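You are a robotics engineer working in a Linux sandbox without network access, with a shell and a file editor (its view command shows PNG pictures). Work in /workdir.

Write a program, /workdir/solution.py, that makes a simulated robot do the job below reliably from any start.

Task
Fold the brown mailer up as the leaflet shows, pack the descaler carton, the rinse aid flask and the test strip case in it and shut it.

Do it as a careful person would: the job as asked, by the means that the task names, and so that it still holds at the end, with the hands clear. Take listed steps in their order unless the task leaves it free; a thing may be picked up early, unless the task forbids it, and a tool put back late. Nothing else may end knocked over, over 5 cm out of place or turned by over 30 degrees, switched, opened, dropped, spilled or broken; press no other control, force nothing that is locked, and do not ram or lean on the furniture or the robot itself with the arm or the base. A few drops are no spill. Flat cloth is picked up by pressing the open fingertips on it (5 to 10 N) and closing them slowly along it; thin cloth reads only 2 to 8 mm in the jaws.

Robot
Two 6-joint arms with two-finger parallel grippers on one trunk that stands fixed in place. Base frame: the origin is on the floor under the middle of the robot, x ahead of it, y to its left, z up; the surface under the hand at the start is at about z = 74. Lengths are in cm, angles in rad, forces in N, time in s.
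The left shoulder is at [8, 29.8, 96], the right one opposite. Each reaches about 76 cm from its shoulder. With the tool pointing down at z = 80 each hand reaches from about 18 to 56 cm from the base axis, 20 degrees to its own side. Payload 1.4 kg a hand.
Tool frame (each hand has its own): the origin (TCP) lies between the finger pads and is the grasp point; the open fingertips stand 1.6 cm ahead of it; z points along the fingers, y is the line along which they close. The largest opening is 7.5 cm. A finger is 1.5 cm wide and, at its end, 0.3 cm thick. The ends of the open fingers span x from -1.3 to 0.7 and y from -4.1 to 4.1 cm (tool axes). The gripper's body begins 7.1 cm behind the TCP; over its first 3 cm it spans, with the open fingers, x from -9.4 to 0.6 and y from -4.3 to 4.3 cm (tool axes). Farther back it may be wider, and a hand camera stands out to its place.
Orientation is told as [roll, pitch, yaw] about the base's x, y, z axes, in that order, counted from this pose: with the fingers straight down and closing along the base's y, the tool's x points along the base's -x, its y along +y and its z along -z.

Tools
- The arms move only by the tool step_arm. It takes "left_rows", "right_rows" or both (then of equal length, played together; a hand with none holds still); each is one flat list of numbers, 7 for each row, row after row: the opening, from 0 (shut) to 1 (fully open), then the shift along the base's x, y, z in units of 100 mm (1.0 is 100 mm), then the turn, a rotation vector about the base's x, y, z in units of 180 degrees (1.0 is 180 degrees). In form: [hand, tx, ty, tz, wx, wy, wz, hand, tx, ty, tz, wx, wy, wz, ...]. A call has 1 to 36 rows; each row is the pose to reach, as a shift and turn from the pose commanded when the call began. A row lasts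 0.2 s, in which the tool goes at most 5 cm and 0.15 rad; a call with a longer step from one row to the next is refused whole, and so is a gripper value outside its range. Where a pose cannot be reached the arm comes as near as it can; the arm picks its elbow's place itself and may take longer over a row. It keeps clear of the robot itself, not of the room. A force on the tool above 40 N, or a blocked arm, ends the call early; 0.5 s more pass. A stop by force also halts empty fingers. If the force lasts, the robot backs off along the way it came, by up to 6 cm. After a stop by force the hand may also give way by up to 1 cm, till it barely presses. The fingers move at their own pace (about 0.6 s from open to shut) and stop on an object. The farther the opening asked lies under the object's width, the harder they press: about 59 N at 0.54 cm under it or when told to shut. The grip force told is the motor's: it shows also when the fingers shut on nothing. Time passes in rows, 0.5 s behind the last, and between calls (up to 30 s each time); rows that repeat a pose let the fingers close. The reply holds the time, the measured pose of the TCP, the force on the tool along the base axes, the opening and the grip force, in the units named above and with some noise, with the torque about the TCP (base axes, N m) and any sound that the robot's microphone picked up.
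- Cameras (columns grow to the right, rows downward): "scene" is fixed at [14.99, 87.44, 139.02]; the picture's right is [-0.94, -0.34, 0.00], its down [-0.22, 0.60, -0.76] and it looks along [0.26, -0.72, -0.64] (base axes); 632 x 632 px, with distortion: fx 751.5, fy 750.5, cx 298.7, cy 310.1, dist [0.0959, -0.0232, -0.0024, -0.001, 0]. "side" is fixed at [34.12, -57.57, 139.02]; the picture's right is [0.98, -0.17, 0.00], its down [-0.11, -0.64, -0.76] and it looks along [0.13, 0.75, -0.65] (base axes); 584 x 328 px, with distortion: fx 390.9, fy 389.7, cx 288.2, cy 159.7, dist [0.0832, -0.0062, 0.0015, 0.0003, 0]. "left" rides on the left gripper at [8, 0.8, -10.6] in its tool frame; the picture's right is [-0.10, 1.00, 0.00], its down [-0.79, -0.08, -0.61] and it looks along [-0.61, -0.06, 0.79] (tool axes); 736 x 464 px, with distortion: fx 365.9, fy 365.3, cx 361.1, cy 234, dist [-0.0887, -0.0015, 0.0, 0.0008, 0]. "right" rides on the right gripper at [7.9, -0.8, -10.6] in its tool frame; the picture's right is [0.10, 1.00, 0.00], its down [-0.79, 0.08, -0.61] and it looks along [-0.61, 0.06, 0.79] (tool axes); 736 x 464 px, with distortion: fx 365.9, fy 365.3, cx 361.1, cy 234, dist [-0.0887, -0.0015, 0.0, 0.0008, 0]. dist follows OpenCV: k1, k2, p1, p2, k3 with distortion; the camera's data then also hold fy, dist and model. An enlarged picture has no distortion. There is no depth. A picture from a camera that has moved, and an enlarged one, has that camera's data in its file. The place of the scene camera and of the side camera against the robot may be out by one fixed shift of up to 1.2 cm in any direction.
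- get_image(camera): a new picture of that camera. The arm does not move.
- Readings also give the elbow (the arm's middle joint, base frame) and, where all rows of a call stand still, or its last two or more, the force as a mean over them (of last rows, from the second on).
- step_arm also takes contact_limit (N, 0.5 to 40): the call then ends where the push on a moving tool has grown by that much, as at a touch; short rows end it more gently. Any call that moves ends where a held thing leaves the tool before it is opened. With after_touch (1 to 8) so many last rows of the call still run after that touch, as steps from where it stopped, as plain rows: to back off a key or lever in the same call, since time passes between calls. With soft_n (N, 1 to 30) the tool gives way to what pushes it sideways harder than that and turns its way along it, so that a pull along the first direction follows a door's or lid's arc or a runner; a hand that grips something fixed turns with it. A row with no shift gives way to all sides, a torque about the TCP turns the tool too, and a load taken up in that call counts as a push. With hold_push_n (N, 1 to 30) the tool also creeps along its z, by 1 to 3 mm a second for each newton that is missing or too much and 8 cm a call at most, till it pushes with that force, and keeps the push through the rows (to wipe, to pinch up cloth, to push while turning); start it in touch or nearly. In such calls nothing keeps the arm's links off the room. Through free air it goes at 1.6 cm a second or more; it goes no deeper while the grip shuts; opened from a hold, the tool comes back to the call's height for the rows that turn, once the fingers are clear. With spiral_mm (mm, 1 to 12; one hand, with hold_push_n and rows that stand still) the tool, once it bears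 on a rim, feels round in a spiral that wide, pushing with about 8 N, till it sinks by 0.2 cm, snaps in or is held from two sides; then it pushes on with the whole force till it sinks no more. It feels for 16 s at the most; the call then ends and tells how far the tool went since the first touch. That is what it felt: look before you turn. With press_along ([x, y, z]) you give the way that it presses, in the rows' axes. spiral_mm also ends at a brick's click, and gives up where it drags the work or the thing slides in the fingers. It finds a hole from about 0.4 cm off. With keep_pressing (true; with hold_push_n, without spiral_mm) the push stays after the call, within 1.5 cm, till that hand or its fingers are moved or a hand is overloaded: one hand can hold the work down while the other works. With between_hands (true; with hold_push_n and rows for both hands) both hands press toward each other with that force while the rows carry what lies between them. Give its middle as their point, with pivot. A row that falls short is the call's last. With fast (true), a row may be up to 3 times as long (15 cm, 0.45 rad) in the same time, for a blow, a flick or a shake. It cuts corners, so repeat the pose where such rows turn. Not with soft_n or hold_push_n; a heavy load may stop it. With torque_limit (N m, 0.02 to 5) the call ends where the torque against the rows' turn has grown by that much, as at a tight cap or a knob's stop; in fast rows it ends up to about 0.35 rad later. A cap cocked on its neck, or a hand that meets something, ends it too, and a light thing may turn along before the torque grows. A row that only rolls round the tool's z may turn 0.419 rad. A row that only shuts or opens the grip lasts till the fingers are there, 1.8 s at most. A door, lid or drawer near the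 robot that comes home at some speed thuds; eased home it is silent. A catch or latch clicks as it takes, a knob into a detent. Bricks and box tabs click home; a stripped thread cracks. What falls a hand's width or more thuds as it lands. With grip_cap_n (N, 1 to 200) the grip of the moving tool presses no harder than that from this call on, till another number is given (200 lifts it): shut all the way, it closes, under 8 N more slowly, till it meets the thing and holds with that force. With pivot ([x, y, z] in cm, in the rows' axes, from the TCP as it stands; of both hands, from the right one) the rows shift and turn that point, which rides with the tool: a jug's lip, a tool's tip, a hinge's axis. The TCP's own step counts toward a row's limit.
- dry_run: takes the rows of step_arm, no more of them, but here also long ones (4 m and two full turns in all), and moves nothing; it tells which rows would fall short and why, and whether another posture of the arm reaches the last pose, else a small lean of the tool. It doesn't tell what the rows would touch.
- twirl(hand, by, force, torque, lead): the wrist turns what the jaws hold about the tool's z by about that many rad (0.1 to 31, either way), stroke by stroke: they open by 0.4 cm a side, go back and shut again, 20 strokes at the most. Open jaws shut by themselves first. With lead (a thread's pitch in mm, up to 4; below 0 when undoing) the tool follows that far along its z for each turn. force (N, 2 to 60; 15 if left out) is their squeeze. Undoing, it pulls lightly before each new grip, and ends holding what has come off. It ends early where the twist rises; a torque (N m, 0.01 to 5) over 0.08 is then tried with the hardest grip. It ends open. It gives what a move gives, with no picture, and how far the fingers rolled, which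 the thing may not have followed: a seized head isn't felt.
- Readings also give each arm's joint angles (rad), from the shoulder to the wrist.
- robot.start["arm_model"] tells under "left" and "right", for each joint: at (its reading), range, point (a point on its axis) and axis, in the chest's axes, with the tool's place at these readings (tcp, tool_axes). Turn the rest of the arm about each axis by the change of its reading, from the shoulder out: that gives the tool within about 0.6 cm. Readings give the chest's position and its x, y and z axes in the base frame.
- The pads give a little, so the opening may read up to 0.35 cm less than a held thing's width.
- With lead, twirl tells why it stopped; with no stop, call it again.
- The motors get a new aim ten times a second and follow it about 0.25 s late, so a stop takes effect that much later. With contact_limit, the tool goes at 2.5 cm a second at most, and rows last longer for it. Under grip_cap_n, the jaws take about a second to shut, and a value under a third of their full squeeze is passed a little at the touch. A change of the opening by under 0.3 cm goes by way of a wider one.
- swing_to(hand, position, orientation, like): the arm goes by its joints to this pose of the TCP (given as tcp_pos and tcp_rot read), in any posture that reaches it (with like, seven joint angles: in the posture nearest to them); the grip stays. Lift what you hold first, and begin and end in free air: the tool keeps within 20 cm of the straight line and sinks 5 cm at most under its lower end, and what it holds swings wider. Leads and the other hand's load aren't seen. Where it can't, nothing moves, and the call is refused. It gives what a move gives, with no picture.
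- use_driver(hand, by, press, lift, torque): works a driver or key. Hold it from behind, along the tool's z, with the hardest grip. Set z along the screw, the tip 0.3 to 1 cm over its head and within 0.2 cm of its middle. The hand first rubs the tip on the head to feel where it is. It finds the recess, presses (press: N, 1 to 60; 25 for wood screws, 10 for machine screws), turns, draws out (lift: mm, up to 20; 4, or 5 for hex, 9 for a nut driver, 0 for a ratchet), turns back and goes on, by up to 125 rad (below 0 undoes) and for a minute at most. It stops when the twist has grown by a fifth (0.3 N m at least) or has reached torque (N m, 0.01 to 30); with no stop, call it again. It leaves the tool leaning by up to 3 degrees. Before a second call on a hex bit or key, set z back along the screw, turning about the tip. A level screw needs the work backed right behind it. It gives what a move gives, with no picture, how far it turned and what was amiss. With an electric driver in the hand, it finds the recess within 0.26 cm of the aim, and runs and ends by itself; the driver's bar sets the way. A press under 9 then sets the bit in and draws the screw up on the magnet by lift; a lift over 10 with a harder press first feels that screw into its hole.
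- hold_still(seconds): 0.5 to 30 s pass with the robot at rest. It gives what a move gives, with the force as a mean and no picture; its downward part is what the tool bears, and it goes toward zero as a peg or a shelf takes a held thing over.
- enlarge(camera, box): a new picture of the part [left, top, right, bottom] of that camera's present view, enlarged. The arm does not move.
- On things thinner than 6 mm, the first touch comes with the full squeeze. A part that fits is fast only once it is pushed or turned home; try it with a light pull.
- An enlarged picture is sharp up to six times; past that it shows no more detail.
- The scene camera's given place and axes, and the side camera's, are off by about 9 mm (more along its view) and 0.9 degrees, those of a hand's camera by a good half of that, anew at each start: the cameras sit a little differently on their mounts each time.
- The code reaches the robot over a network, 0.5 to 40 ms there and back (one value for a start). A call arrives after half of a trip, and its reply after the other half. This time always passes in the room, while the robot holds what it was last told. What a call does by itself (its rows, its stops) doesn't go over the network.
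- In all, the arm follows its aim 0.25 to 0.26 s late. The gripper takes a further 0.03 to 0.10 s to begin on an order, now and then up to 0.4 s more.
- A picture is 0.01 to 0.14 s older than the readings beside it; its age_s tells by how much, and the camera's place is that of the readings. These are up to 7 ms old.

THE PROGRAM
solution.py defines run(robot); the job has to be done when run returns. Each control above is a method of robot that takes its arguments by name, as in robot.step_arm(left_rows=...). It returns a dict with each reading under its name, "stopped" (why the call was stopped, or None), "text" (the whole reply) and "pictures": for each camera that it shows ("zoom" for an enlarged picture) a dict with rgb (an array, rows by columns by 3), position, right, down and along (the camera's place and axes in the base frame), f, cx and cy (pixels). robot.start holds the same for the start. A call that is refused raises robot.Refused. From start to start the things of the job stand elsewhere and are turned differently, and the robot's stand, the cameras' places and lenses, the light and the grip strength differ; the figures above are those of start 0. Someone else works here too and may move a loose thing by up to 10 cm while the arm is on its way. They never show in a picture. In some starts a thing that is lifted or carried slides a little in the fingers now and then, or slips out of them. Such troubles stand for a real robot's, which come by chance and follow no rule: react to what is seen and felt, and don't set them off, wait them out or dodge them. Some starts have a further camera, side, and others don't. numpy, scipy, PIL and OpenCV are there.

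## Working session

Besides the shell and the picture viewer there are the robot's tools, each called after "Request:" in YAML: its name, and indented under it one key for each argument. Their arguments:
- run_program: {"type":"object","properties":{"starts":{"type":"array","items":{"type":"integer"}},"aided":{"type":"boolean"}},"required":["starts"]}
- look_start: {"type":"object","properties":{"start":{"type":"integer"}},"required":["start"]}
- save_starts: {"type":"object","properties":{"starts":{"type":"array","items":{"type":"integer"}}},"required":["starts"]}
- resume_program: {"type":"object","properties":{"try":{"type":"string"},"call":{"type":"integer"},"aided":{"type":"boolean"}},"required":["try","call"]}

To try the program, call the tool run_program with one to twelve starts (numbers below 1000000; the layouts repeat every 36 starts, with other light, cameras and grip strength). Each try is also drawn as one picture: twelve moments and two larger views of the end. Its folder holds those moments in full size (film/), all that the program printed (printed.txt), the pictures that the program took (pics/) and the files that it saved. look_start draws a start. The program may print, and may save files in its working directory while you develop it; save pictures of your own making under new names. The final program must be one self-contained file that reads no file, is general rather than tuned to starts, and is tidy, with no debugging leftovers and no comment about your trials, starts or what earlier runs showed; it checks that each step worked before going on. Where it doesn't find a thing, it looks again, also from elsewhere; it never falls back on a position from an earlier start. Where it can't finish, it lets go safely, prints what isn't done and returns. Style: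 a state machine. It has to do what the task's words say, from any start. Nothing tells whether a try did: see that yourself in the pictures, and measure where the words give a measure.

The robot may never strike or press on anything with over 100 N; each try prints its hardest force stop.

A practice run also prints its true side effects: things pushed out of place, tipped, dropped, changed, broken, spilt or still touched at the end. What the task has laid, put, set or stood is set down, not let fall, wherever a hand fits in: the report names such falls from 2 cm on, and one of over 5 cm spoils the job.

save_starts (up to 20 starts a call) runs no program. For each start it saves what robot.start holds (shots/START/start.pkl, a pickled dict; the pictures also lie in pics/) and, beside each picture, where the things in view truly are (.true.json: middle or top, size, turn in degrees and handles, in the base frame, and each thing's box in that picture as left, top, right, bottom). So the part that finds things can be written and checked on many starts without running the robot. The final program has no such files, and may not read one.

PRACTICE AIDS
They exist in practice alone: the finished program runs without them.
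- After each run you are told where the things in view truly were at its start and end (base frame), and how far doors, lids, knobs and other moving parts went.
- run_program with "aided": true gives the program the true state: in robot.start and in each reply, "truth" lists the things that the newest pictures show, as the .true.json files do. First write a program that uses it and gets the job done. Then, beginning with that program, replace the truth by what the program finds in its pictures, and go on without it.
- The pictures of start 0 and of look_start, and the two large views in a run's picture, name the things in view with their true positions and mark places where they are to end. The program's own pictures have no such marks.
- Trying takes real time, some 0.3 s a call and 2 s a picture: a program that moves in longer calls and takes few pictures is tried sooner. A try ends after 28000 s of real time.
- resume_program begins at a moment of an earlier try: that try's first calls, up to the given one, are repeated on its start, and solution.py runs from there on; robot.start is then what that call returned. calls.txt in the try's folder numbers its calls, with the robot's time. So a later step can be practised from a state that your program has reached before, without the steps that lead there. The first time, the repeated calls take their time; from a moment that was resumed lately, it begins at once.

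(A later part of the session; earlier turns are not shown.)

View /workdir/view/a.png

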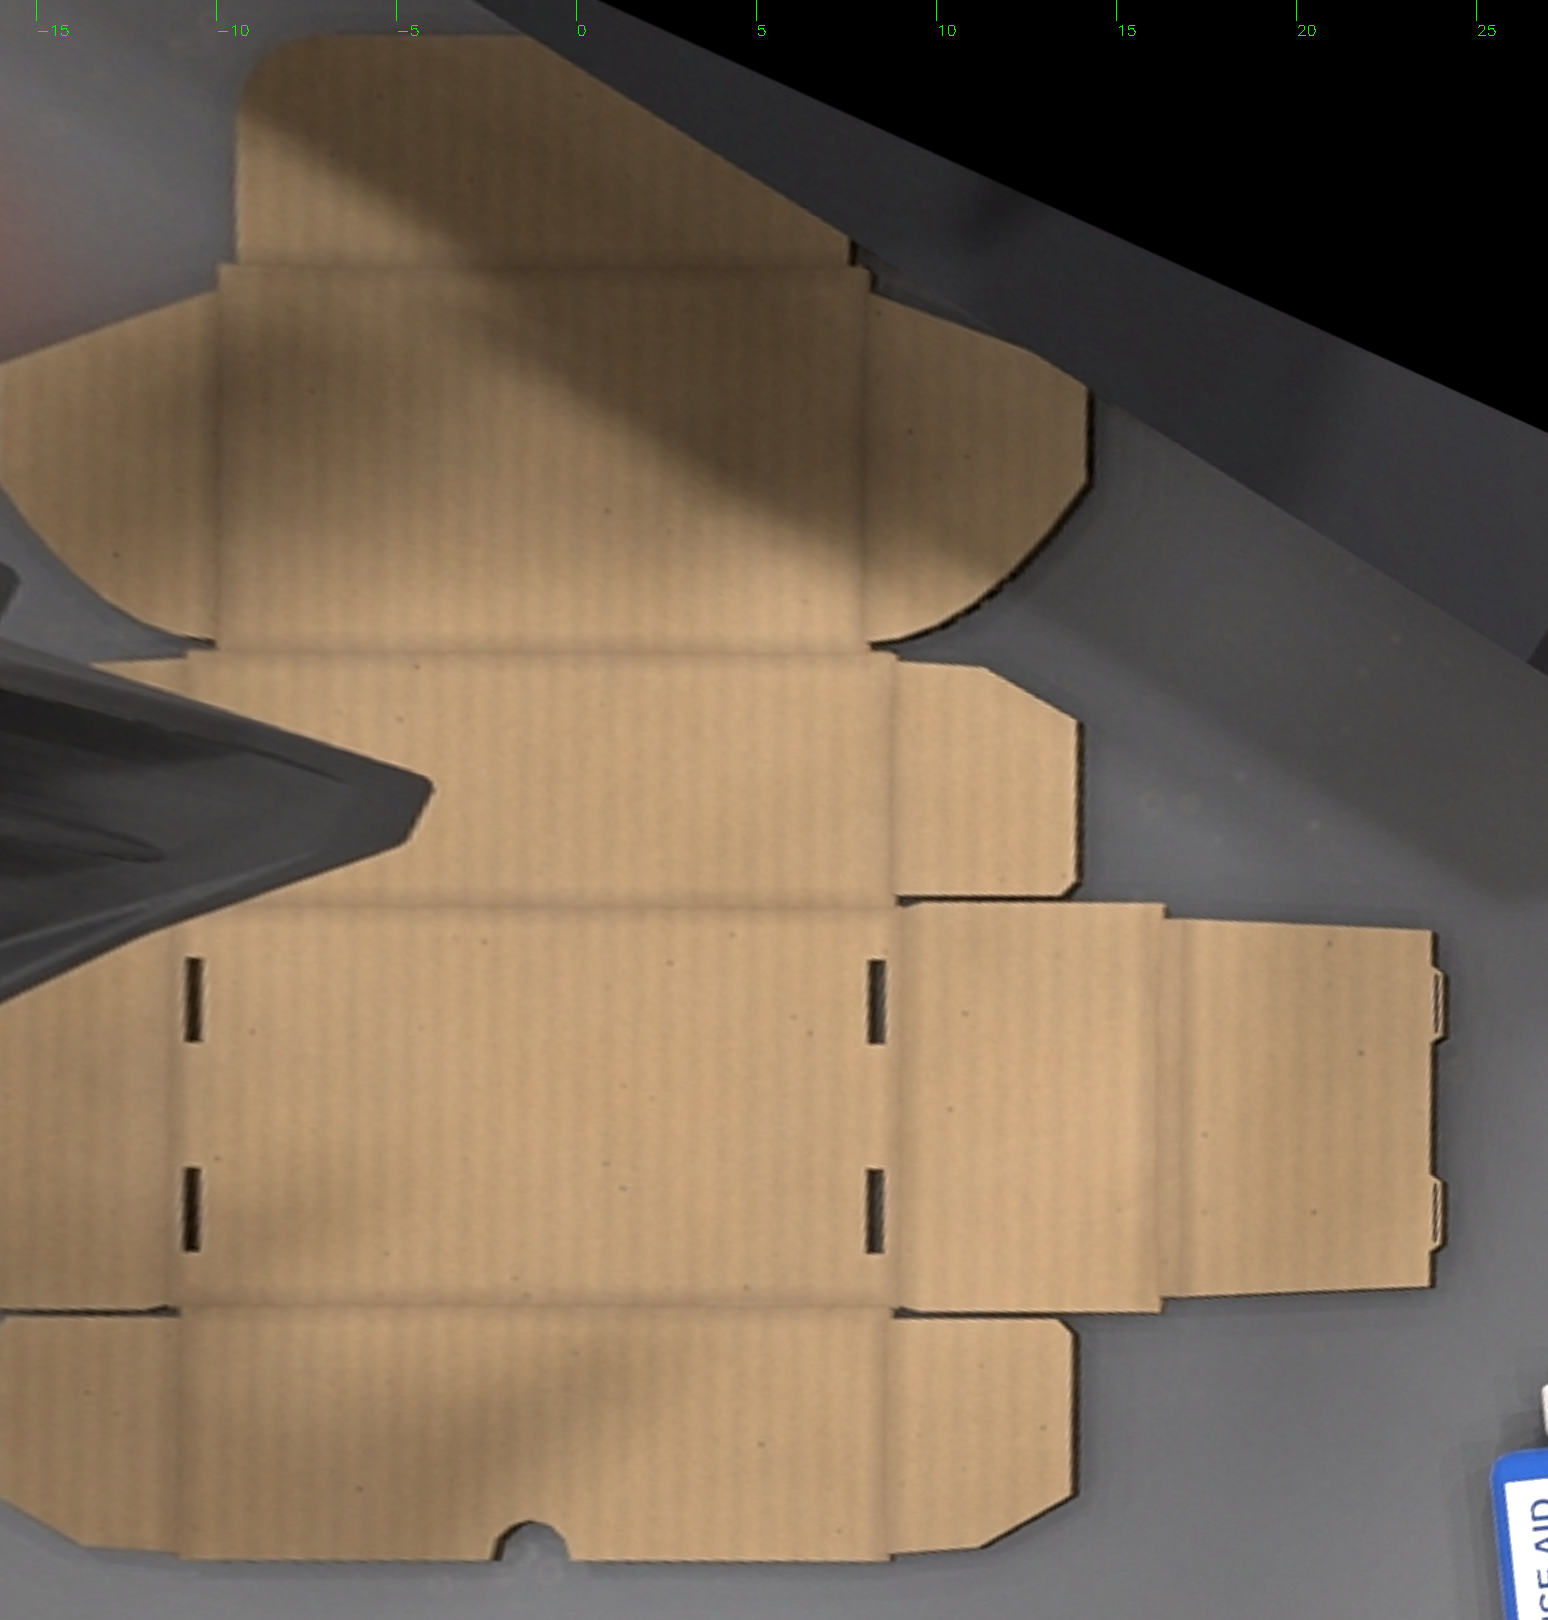

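```bash
cd /workdir; ls -la . dev runs view; cat dev/base.py
```

```text
.:
total 48
drwxr-xr-x  8 agent agent  4096 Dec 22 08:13 .
drwxr-xr-x 22 root  root   4096 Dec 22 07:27 ..
drwxr-xr-x  2 agent agent  4096 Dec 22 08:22 dev
drwxr-xr-x  2 agent agent  4096 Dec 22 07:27 pics
drwxr-xr-x 12 agent agent  4096 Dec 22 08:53 runs
drwxr-xr-x 38 agent agent  4096 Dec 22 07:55 shots
-rw-r--r--  1 agent agent 11389 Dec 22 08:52 solution.py
drwxr-xr-x  3 agent agent  4096 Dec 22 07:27 start0
drwxr-xr-x  2 agent agent  4096 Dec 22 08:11 view

dev:
total 44
drwxr-xr-x 2 agent agent 4096 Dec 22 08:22 .
drwxr-xr-x 8 agent agent 4096 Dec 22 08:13 ..
-rw-r--r-- 1 agent agent 9777 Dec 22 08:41 base.py
-rw-r--r-- 1 agent agent 1482 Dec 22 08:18 e1.py
-rw-r--r-- 1 agent agent 1612 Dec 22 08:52 e2.py
-rw-r--r-- 1 agent agent  905 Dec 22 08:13 kin.py
-rw-r--r-- 1 agent agent  875 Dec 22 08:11 mont.py
-rw-r--r-- 1 agent agent  544 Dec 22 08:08 survey.py
-rw-r--r-- 1 agent agent  627 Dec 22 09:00 t.py

runs:
total 48
drwxr-xr-x 12 agent agent 4096 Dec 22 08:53 .
drwxr-xr-x  8 agent agent 4096 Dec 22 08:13 ..
drwxr-xr-x  4 agent agent 4096 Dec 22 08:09 003_start0
drwxr-xr-x  4 agent agent 4096 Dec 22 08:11 004_start7
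drwxr-xr-x  4 agent agent 4096 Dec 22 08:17 005_start7
drwxr-xr-x  4 agent agent 4096 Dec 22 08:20 006_start7
drwxr-xr-x  4 agent agent 4096 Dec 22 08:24 007_start25
drwxr-xr-x  4 agent agent 4096 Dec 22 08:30 008_start20
drwxr-xr-x  4 agent agent 4096 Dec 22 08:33 009_start20
drwxr-xr-x  4 agent agent 4096 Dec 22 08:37 010_start20
drwxr-xr-x  4 agent agent 4096 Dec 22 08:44 011_start20
drwxr-xr-x  4 agent agent 4096 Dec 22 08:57 012_start20

view:
total 2056
drwxr-xr-x 2 agent agent    4096 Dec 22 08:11 .
drwxr-xr-x 8 agent agent    4096 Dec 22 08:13 ..
-rw-r--r-- 1 agent agent 1714837 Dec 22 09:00 a.png
-rw-r--r-- 1 agent agent  380073 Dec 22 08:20 b.png
import numpy as np, cv2, pickle, time
from scipy.spatial.transform import Rotation as Ro
np.set_printoptions(precision=2,suppress=True,linewidth=170)
D=np.pi/180
A=lambda *v: np.array(v,float)
def rot(v): return Ro.from_rotvec(np.asarray(v,float)).as_matrix()
def rvec(R): return Ro.from_matrix(R).as_rotvec()
def Rx(a): return rot([a*D,0,0])
def Ry(a): return rot([0,a*D,0])
def Rz(a): return rot([0,0,a*D])
def unit(v): v=np.asarray(v,float); return v/np.linalg.norm(v)
DOWN=np.diag([-1.,1,-1])
def from_rpy(r): return Ro.from_euler('xyz',r).as_matrix()@DOWN
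def to_rpy(R): return Ro.from_matrix(R@DOWN).as_euler('xyz')
def aim(z,tail):
    z=unit(z); x=-np.asarray(tail,float); x=unit(x-z*(x@z)); return np.c_[x,np.cross(z,x),z]
HANDS=('left','right')
SIDE={'left':1,'right':-1}
LO=A(-2.58,-1.53,0.04,-1.535,0.04,-2.058); HI=A(3.01,2.05,3.05,1.535,3.10,2.058)
FORE=np.hypot(24.5,6.0); FORE_A=np.arctan2(6.0,24.5)
def ik(h,p,R):
    """six joint angles (mirror-free signs as read) or None"""
    sg=SIDE[h]; W=p-4.4*R[:,0]-16.63*R[:,2]-A(6,30*sg,96)
    a=np.arctan2(W[1],W[0]); u=A(np.cos(a),np.sin(a),0); n=A(-u[1],u[0],0)
    z=R[:,2]; b=np.arcsin(np.clip(z@n,-1,1)); ph=np.arctan2(-(z@u),-z[2])
    r=np.hypot(W[0],W[1])-2+7.4*np.sin(ph); e=W[2]+7.4*np.cos(ph); d=np.hypot(r,e)
    c=(d*d+26.4**2-FORE**2)/(2*d*26.4)
    if abs(c)>1: return None
    q2=np.arctan2(r,e)-np.arccos(c)
    q3=np.arctan2(r-26.4*np.sin(q2),e-26.4*np.cos(q2))+FORE_A-q2
    R5=rot(A(0,0,a))@rot(A(0,ph,0))@rot(A(b,0,0))@DOWN; M=R5.T@R
    g=np.arctan2(M[1,0],M[0,0])
    return A(-sg*a,q2,q3,ph+np.pi-q2-q3,np.pi/2+sg*b,-sg*g)
def fk(h,q):
    sg=SIDE[h]; a=-sg*q[0]; ph=q[1]+q[2]+q[3]-np.pi; Y=rot(A(0,0,a))
    f=q[1]+q[2]-FORE_A
    W=A(2+26.4*np.sin(q[1])+FORE*np.sin(f)-7.4*np.sin(ph),0,26.4*np.cos(q[1])+FORE*np.cos(f)-7.4*np.cos(ph))
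    R=Y@rot(A(0,ph,0))@rot(A(sg*(q[4]-np.pi/2),0,0))@DOWN@rot(A(0,0,-sg*q[5]))
    return A(6,30*sg,96)+Y@W+4.4*R[:,0]+16.63*R[:,2],R
def margin(h,p,R):
    q=ik(h,p,R)
    return -9 if q is None else min((q-LO).min(),(HI-q).min(),q[2]-FORE_A-0.2)
KP=A(80,80,80,10,10,10)
class Rig:
    def __init__(s,robot):
        s.robot=robot; s.r=robot.start; s.log=[]; s.quiet=False
        if 'left_tcp_pos' not in s.r: s.r=robot.hold_still(seconds=0.5)
        s.cmd={h:s.pose(h) for h in HANDS}; s.des=dict(s.cmd); s.grip={h:min(1,s.r[h+'_gripper_width']/7.5) for h in HANDS}
        s.band={h:np.array([[-.25,-1.3,-1.0,-.9,-.6,-.6],[.25,1.3,.8,.9,.6,.6]])*D for h in HANDS}
        s.dirn={h:np.zeros(6) for h in HANDS}; s.push={h:np.zeros(6) for h in HANDS}
    def pose(s,h): return A(*s.r[h+'_tcp_pos']),from_rpy(s.r[h+'_tcp_rot'])
    def force(s,h): return A(*s.r[h+'_force'])
    def q(s,h): return np.delete(A(*s.r[h+'_joint angles']),2)
    def comp(s,h,q,w=None):
        w=s.push[h] if w is None else w
        if w.any(): q=q+(jac(h,q).T@A(*(w[:3]/100),*w[3:]))/KP
        lo,hi=s.band[h]; return fk(h,np.clip(q+(lo+hi)/2+(hi-lo)/2*s.dirn[h],LO,HI))
    def send(s,seq,kw={}):
        hs=list(seq); N=len(seq[hs[0]])
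        for a in range(0,N,36):
            args={}
            for h in hs:
                p0,R0=s.cmd[h]
                args[h+'_rows']=[float(x) for p,R,g in seq[h][a:a+36] for x in (min(1,max(0,g)),*((p-p0)/10),*(rvec(R@R0.T)/np.pi))]
            s.r=s.robot.step_arm(**args,**kw)
            for h in hs:
                p,R,g=seq[h][a:a+36][-1]; s.cmd[h]=(p,R); s.grip[h]=g
            s.log.append((s.r['t'],{h:(s.cmd[h],s.des[h],s.q(h),A(*s.force(h),*s.r[h+'_torque'])) for h in HANDS}))
            extra=[l for l in s.r['text'].split('\n') if not l.startswith(('t:','left_','right_','chest','left joints','right joints','stops so far'))]
            if extra: print('  !!',s.r['t'],' | '.join(extra))
            if s.r['stopped'] or 'out of reach' in s.r['text']:
                for h in hs: s.cmd[h]=s.des[h]=s.pose(h); s.dirn[h][:]=0; s.push[h]=np.zeros(6)
                return False
        return True
    def play(s,step=2.5,turn=0.1,hold=0,kw={},free=False,**paths):
        """paths: hand -> list of (p,R,grip), same length; played together"""
        hs=list(paths); seq={h:[] for h in hs}; last={h:(*s.des[h],s.grip[h],s.push[h]) for h in hs}
        for k in range(len(paths[hs[0]])):
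            n=1; tg={}
            for h in hs:
                p,R,g,w=(*paths[h][k],np.zeros(6))[:4]; p0,R0,g0,w0=last[h]
                tg[h]=(p0 if p is None else np.asarray(p,float),R0 if R is None else R,g0 if g is None else g,w0 if w is None else w)
                n=max(n,int(np.ceil(np.linalg.norm(tg[h][3][:3]-w0[:3])/4-1e-6)))
                n=max(n,int(np.ceil(np.linalg.norm(tg[h][0]-p0)/step-1e-6)),int(np.ceil(np.linalg.norm(rvec(tg[h][1]@R0.T))/turn-1e-6)))
            for h in hs:
                p,R,g,f=tg[h]; p0,R0,g0,f0=last[h]; w=rvec(R@R0.T)
                for i in range(1,n+1): seq[h].append((p0+(p-p0)*i/n,rot(w*i/n)@R0,g0+(g-g0)*i/n,f0+(f-f0)*i/n))
                last[h]=tg[h]
        for h in hs:
            for p,R,g,f in seq[h]:
                if margin(h,p,R)<0: raise RuntimeError('out of reach %s %s %s'%(h,p,ik(h,p,R)))
        out={}; q_before={h:s.q(h) for h in hs}
        for h in hs:
            q0=ik(h,*s.des[h]); out[h]=[]
            for p,R,g,f in seq[h]:
                q=ik(h,p,R); s.dirn[h]=np.clip(s.dirn[h]+np.clip((q-q0)/(0.15*D),-1,1),-1,1); q0=q
                out[h].append((*s.comp(h,q,f),g))
            out[h]+=[out[h][-1]]*hold
            s.des[h]=seq[h][-1][:2]; s.push[h]=seq[h][-1][3]
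        ok=s.send(out,kw)
        if ok and free:
            for h in hs: s.learn(h,q_before[h])
        return ok
    def learn(s,h,q0):
        q=s.q(h); e=ik(h,*s.cmd[h])-q
        for j in range(6):
            d=s.dirn[h][j]
            if abs(d)>0.99 and ((q[j]-q0[j])*d>0.1*D or (e[j]-s.band[h][int(d>0),j])*d>0) and abs(e[j])<2.5*D:
                s.band[h][int(d>0),j]+=0.6*(e[j]-s.band[h][int(d>0),j])
    def dry(s,**paths):
        args={}
        for h in paths:
            p0,R0=s.cmd[h]; args[h+'_rows']=[float(x) for p,R,g in paths[h] for x in (g,*((p-p0)/10),*(rvec(R@R0.T)/np.pi))]
        return s.robot.dry_run(**args)['text']
    def go(s,h,p=None,R=None,g=None,**k): return s.play(**{h:[(p,R,g,None)]},**k)
    def err(s,h):
        pm,Rm=s.pose(h); p,R=s.des[h]; return p-pm,rvec(R@Rm.T)
    def settle(s,*hs,tol=0.15,n=4):
        for i in range(n):
            todo=[h for h in hs if np.linalg.norm(s.err(h)[0])>tol]
            if not todo: break
            q0={h:s.q(h) for h in todo}; seq={}
            for h in todo:
                q=ik(h,*s.des[h]); e=q-q0[h]
                s.dirn[h]=np.where(abs(e)>A(.06,.08,.08,.15,.15,.4)*D,np.sign(e),s.dirn[h]*0.5)
                seq[h]=[(*s.comp(h,q),s.grip[h])]*2
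            s.send(seq)
            for h in todo: s.learn(h,q0[h])
    def show(s,h,tag=''):
        p,R=s.pose(h); e,w=s.err(h); print(tag,'t%.1f'%s.r['t'],h[0],'p',p,'err',e,'w',np.round(w/D,1),'F',s.force(h),'g',s.r[h+'_gripper_width'])
    def pic(s,c):
        r=s.robot.get_image(camera=c); s.truth=r.get('truth'); return r['pictures'][c]
    def zoom(s,c,P,rad):
        k=s.robot.start['pictures'].get(c) or s.pic(c)
        q=np.asarray(P)-k['position']; z=q@k['along']
        u=k['cx']+k['f']*q@k['right']/z; v=k['cy']+k['f']*q@k['down']/z; d=k['f']*rad/z
        H,W=k['rgb'].shape[:2]
        r=s.robot.enlarge(camera=c,box=[int(max(u-d,0)),int(max(v-d,0)),int(min(u+d,W)),int(min(v+d,H))]); s.truth=r.get('truth')
        return r['pictures']['zoom']
def things(r):
    t=r['truth'] if isinstance(r,dict) and 'truth' in r else r
    if isinstance(t,dict): t=t['things']
    return {x['name'].replace('brown mailer ','').replace('brown ',''):x for x in t}
def angles(r):
    T=things(r); m=T.get('mailer')
    ab=lambda n:''.join(w[0] for w in n.split()).upper()
    return (('%s y%s t%s '%(m['centre'],m['yaw'],m['tilt'])) if m else '')+' '.join('%s=%.0f'%(ab(n),T[n]['now']) for n in sorted(T) if 'now' in T[n])

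class Frame:
    def __init__(s,c,yaw): s.c=A(c[0],c[1],74.0); s.R=Rz(yaw); s.yaw=yaw
    def P(s,*v): return s.c+s.R@A(*v)
    def V(s,*v): return s.R@A(*v)
    def tool(s,tip,z,tail,g=0,off=(0,0,1.6),f=(0,0,0)):
        R=aim(s.V(*z),s.V(*tail)); F=s.V(*f); return s.P(*tip)-R@A(*off),R,g,A(*F,*np.cross(R@A(*off)/100,F))
def truth_frame(r):
    m=things(r)['mailer']; return Frame(m['centre'],m['yaw'])
sn=lambda a:np.sin(a*D); cs=lambda a:np.cos(a*D)
def project(k,P):
    q=np.asarray(P,float)-k['position']; z=q@k['along']; z=np.where(z>0.5,z,np.nan)
    x=q@k['right']/z; y=q@k['down']/z
    if 'dist' in k:
        k1,k2,p1,p2,k3=k['dist']; r2=x*x+y*y; r2=np.where(r2<2.2,r2,np.nan); s=1+r2*(k1+r2*(k2+r2*k3))
        x,y=x*s+2*p1*x*y+p2*(r2+2*x*x),y*s+p1*(r2+2*y*y)+2*p2*x*y
    return np.stack([k['cx']+k['f']*x,k['cy']+k.get('fy',k['f'])*y],-1)
def rays(k,uv):
    uv=np.asarray(uv,float); x=(uv[...,0]-k['cx'])/k['f']; y=(uv[...,1]-k['cy'])/k.get('fy',k['f'])
    if 'dist' in k:
        k1,k2,p1,p2,k3=k['dist']; a,b=x,y
        for _ in range(8):
            r2=x*x+y*y; s=1+r2*(k1+r2*(k2+r2*k3))
            x,y=(a-2*p1*x*y-p2*(r2+2*x*x))/s,(b-p1*(r2+2*y*y)-2*p2*x*y)/s
    return x[...,None]*k['right']+y[...,None]*k['down']+k['along']
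def on_plane(k,uv,z):
    d=rays(k,uv); return k['position']+d*((z-k['position'][2])/d[...,2])[...,None]
def sample(k,P):
    uv=np.nan_to_num(project(k,P),nan=-99).astype(np.float32)
    return cv2.remap(k['rgb'],uv[...,0],uv[...,1],cv2.INTER_LINEAR)
def jac(h,q,off=(0,0,0)):
    """6x6: tip velocity (cm) and turn (rad) per joint rad"""
    p0,R0=fk(h,q); J=np.zeros((6,6))
    for j in range(6):
        d=np.zeros(6); d[j]=1e-5; p,R=fk(h,q+d)
        J[:3,j]=(p+R@A(*off)-p0-R0@A(*off))/1e-5; J[3:,j]=rvec(R@R0.T)/1e-5
    return J
```

```bash
cd /workdir; cat dev/e2.py; cat shots/20/pics/000_scene.true.json 2>/dev/null || ls shots/20 shots/20/pics
```

```text
def run(robot):
    G=Rig(robot); F=truth_frame(robot.start)
    def L(x,z,t=0,g=0,y=-8.0,f=(0,0,0)): return F.tool((x,y,z),(sn(t),0,-cs(t)),(0,1,0),g,off=(0,-3.75*g-0.3,1.6),f=f)
    H=lambda z,f=0: F.tool((4.5,-7,z),(-sn(25),0,-cs(25)),(0,1,0),f=(0,0,-f))
    G.play(left=[L(-15.5,8)],right=[H(6)])
    G.play(left=[L(-15.5,1)],right=[H(1)],step=1,free=True,hold=1)
    G.play(left=[L(-15.5,0,f=(0,0,-1))],right=[H(0.3,18)],step=0.6,hold=1)
    ang=lambda:'%s'%(things(G.r).get('left front ear',{}).get('now'))
    g=0.4; G.go('left',g=g,hold=2)
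    G.play(left=[L(-9.5-4.8*cs(a),4.8*sn(a),0,g,f=(7*cs(a)+sn(a)*2,0,-7*sn(a)+(2 if a else 0)*cs(a))) for a in (0,10,20,30,40,50,60,70)],step=0.4); print('in',ang())
    G.play(left=[L(-12,4.4,0,g),L(-13,6,0,g),L(-16,6,0,0),L(-16,0.6,30,0)]); print('released',ang())
    L2=lambda a,f=1.5,r=3.3:L(-9.5-r*cs(a),0.15+r*sn(a)+0.2,30,0,f=(f*sn(a),0,f*cs(a)))
    G.play(left=[L(-13,0.6,30)],step=1)
    for top,wait in ((90,0),(90,0),(90,6),(120,0),(150,0),(180,0),(180,0),(180,6)):
        G.play(left=[L2(a,1.5 if a<175 else 6) for a in range(30,top+1,15)],step=1.2,hold=1); print('in',top,wait,ang(),G.force('left'),end='')
        if wait: G.r=robot.hold_still(seconds=wait)
        G.play(left=[L2(a,0) for a in range(top,14,-15)],step=1.5); print('  released',ang())
    G.r=robot.hold_still(seconds=8); print('later',ang())
    G.pic('left')
    G.play(left=[L(-14,7,0),L(-6,7,0),L(-6,3,0),L(-9,3,0),L(-11.5,2.5,0)],step=1.5); print('pushed back',ang())
    G.play(left=[L(-6,3,0)],step=1.5); print('released',ang())
    pickle.dump(G.log,open('log.pkl','wb'))
{"time_s": 0.0, "things": [{"name": "brown mailer", "centre": [41.6, -2.1, 74.1], "size": [19.6, 10.8, 0.3], "yaw": -83.0, "tilt": 0, "foot_top_z": [74.0, 74.3], "box": [210, 299, 301, 366]}, {"name": "descaler carton", "centre": [42.7, -38.3, 74.9], "size": [8.5, 5.0, 1.8], "yaw": -108.0, "tilt": 0, "foot_top_z": [74.0, 75.8], "box": [305, 429, 336, 474]}, {"name": "brown mailer inside", "top": [42.0, -2.0, 74.3], "size": [15.2, 8.1], "yaw": -83.0}, {"name": "rinse aid flask", "centre": [62.6, 20.5, 75.0], "size": [9.1, 4.6, 2.0], "yaw": 138.0, "tilt": 0, "foot_top_z": [74.0, 76.0], "box": [299, 245, 341, 266]}, {"name": "test strip case", "centre": [63.7, -33.5, 74.8], "size": [7.6, 4.4, 1.6], "yaw": 97.0, "tilt": 0, "foot_top_z":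 [74.0, 75.6], "box": [404, 388, 448, 426]}, {"name": "brown mailer right front ear", "centre": [34.5, -15.0, 74.1], "handles": [[35.1, -16.7, 74.1]], "moves": "turns", "axis": [-0.99, -0.12, 0.0], "pivot": [33.9, -12.6, 74.1], "now": -0.0, "shut_open": [90.0, 0.0], "box": [214, 365, 255, 389]}, {"name": "brown mailer front wall", "centre": [32.9, -3.2, 74.1], "moves": "turns", "axis": [-0.12, 0.99, 0.0], "pivot": [36.3, -2.8, 74.1], "now": -0.0, "shut_open": [90.0, 0.0], "box": [178, 312, 247, 376]}, {"name": "brown mailer right outer wall", "centre": [43.3, -15.3, 74.1], "moves": "turns", "axis": [-0.99, -0.12, 0.0], "pivot": [42.8, -11.8, 74.1], "now": -0.0, "shut_open": [90.0, 0.0], "box": [247, 352, 318, 389]}, {"name": "brown mailer right wall top", "centre": [43.7, -19.0, 74.1], "moves": "turns", "axis": [-0.99, -0.12, 0.0], "pivot": [43.7, -18.7, 74.1], "now": 0.0, "shut_open": [90.0, 0.0], "box": [264, 373, 316, 390]}, {"name": "brown mailer right inner wall", "centre": [44.2, -22.7, 74.1], "handles": [[44.5, -25.4, 74.1]], "moves": "turns", "axis": [-0.99, -0.12, 0.0], "pivot": [43.8, -19.4, 74.1], "now": 0.0, "shut_open": [90.0, 0.0], "box": [265, 375, 332, 413]}, {"name": "brown mailer right back ear", "centre": [51.7, -12.8, 74.1], "handles": [[51.6, -14.7, 74.1]], "moves": "turns", "axis": [-0.99, -0.12, 0.0], "pivot": [51.7, -10.4, 74.1], "now": 0.0, "shut_open": [90.0, 0.0], "box": [302, 342, 337, 365]}, {"name": "brown mailer left inner wall", "centre": [39.1, 18.6, 74.1], "handles": [[38.7, 21.2, 74.1]], "moves": "turns", "axis": [0.99, 0.12, 0.0], "pivot": [39.5, 15.2, 74.1], "now": 0.0, "shut_open": [90.0, 0.0], "box": [190, 269, 245, 292]}, {"name": "cream pot", "centre": [63.3, 61.0, 77.1], "size": [4.8, 4.6, 5.8], "yaw": 90.0, "tilt": 180, "foot_top_z":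 [74.2, 80.0], "box": [262, 171, 279, 183]}, {"name": "brown mailer left front ear", "centre": [31.5, 8.6, 74.1], "handles": [[31.7, 10.5, 74.1]], "moves": "turns", "axis": [0.99, 0.12, 0.0], "pivot": [31.6, 6.2, 74.1], "now": -0.0, "shut_open": [90.0, 0.0], "box": [177, 300, 210, 320]}, {"name": "brown mailer back wall", "centre": [50.4, -1.0, 74.1], "moves": "turns", "axis": [0.12, -0.99, 0.0], "pivot": [47.0, -1.4, 74.1], "now": -0.0, "shut_open": [90.0, 0.0], "box": [261, 292, 333, 351]}, {"name": "brown mailer left wall top", "centre": [39.5, 14.9, 74.1], "moves": "turns", "axis": [0.99, 0.12, 0.0], "pivot": [39.6, 14.5, 74.1], "now": 0.0, "shut_open": [90.0, 0.0], "box": [210, 281, 246, 292]}]}
```

```bash
cd /workdir; ls start0/pics runs/003_start0/pics runs/004_start7/pics runs/012_start20 runs/012_start20/pics; cat runs/012_start20/printed.txt | head -40
```

```text
runs/003_start0/pics:
000_left.json
000_left.png
000_right.json
000_right.png
000_scene.json
000_scene.png
000_side.json
000_side.png
001_side.json
001_side.png
002_zoom.json
002_zoom.png
003_zoom.json
003_zoom.png
005_scene.json
005_scene.png
006_zoom.json
006_zoom.png
009_left.json
009_left.png

runs/004_start7/pics:
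000_left.json
000_left.png
000_right.json
000_right.png
000_scene.json
000_scene.png
000_side.json
000_side.png
003_left.json
003_left.png
004_zoom.json
004_zoom.png
005_zoom.json
005_zoom.png
006_zoom.json
006_zoom.png
007_zoom.json
007_zoom.png
008_zoom.json
008_zoom.png
009_zoom.json
009_zoom.png
012_scene.json
012_scene.png
013_zoom.json
013_zoom.png
014_side.json
014_side.png
015_zoom.json
015_zoom.png
017_scene.json
017_scene.png
018_zoom.json
018_zoom.png
019_side.json
019_side.png
020_zoom.json
020_zoom.png
021_left.json
021_left.png
023_scene.json
023_scene.png
024_zoom.json
024_zoom.png
025_side.json
025_side.png
026_zoom.json
026_zoom.png
028_scene.json
028_scene.png
029_zoom.json
029_zoom.png
030_side.json
030_side.png
031_zoom.json
031_zoom.png
034_scene.json
034_scene.png
035_zoom.json
035_zoom.png
036_side.json
036_side.png
037_zoom.json
037_zoom.png

runs/012_start20:
calls.txt
film
film.png
log.pkl
pics
printed.txt
solution.py

runs/012_start20/pics:
000_left.json
000_left.png
000_right.json
000_right.png
000_scene.json
000_scene.png
000_side.json
000_side.png
038_left.json
038_left.png

start0/pics:
000_left.json
000_left.png
000_right.json
000_right.png
000_scene.json
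000_scene.png
000_side.json
000_side.png
in 61.0
released 28.7
in 90 0 84.5 [-2.5  2.9  0.5]  released 41.1
in 90 0 86.3 [-3.   2.6  0.3]  released 43.8
in 90 6 87.5 [-0.7  2.2 -0.2]  released 50.1
in 120 0 107.9 [-2.5  3.3  1.6]  released 55.6
in 150 0 148.5 [-3.8  1.8  3. ]  released 76.3
in 180 0 172.0 [-1.8  3.2 11.1]  released 92.5
in 180 0 172.0 [-2.6  4.3 12.8]  released 97.3
in 180 6 172.0 [-3.   1.9 12.4]  released 103.3
later 103.3
pushed back 39.2
released 71.6
```

View /workdir/view/a.png

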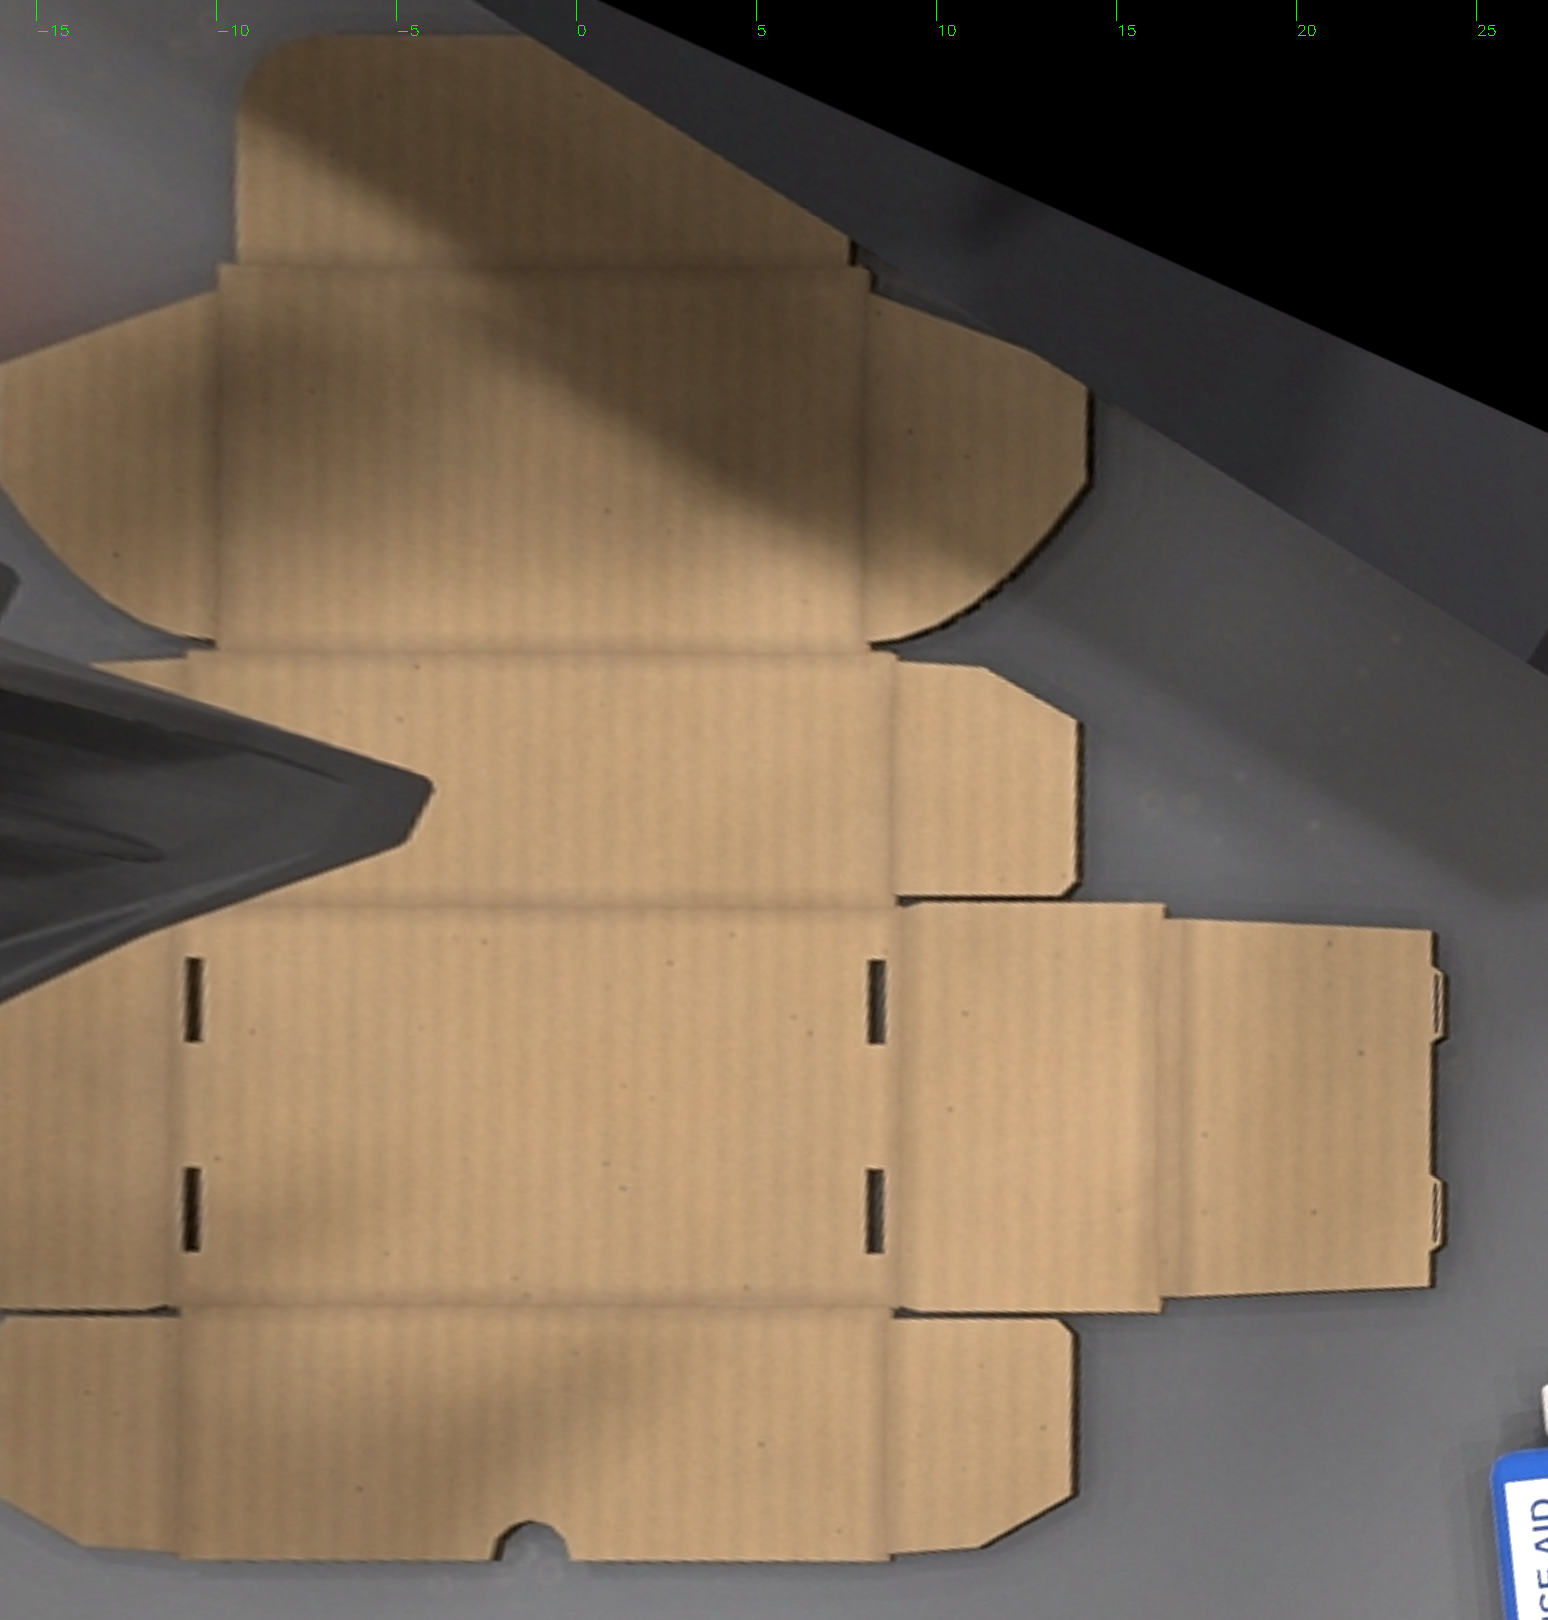

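View /workdir/start0/pics/000_scene.png

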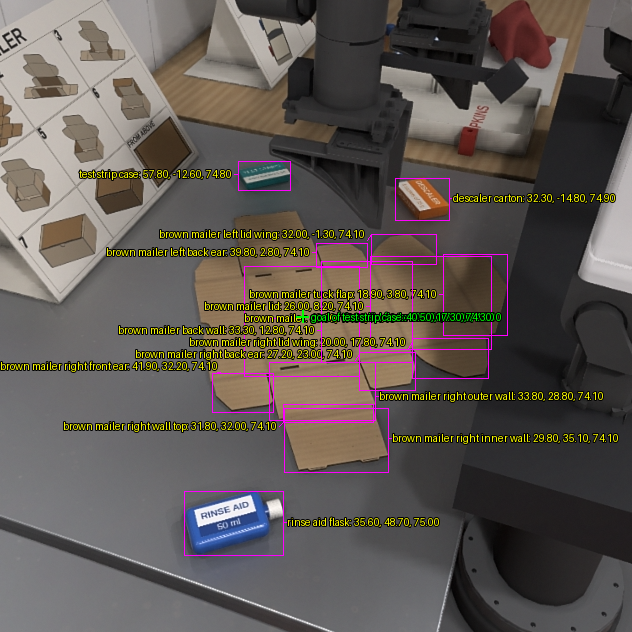

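```bash
cd /workdir; python3 dev/mont.py 2 700 view/b.png runs/003_start0/pics/002_zoom.png runs/003_start0/pics/003_zoom.png runs/003_start0/pics/009_left.png runs/012_start20/pics/038_left.png; cat dev/mont.py
```

```text
import cv2,numpy as np,sys
def mont(files,cols,w,out,rot=False,label=True):
    ims=[]
    for f in files:
        im=cv2.imread(f) if isinstance(f,str) else f
        if rot: im=im[::-1,::-1].copy()
        im=cv2.resize(im,(w,int(im.shape[0]*w/im.shape[1])),interpolation=cv2.INTER_AREA if w<im.shape[1] else cv2.INTER_CUBIC)
        if label and isinstance(f,str): cv2.putText(im,f.split('/')[-1][:-4],(4,16),0,0.5,(0,255,255),1)
        ims.append(im)
    rows=[]
    for r in range(0,len(ims),cols):
        g=ims[r:r+cols]; h=max(i.shape[0] for i in g)
        g=[np.pad(i,((0,h-i.shape[0]),(0,0),(0,0))) for i in g]
        g+=[np.zeros((h,w,3),np.uint8)]*(cols-len(g))
        rows.append(np.hstack(g))
    cv2.imwrite(out,np.vstack(rows))
if __name__=='__main__':
    a=sys.argv[1:]
    rot=a[0]=='-r'
    if rot:a=a[1:]
    mont(a[3:],int(a[0]),int(a[1]),a[2],rot)
```

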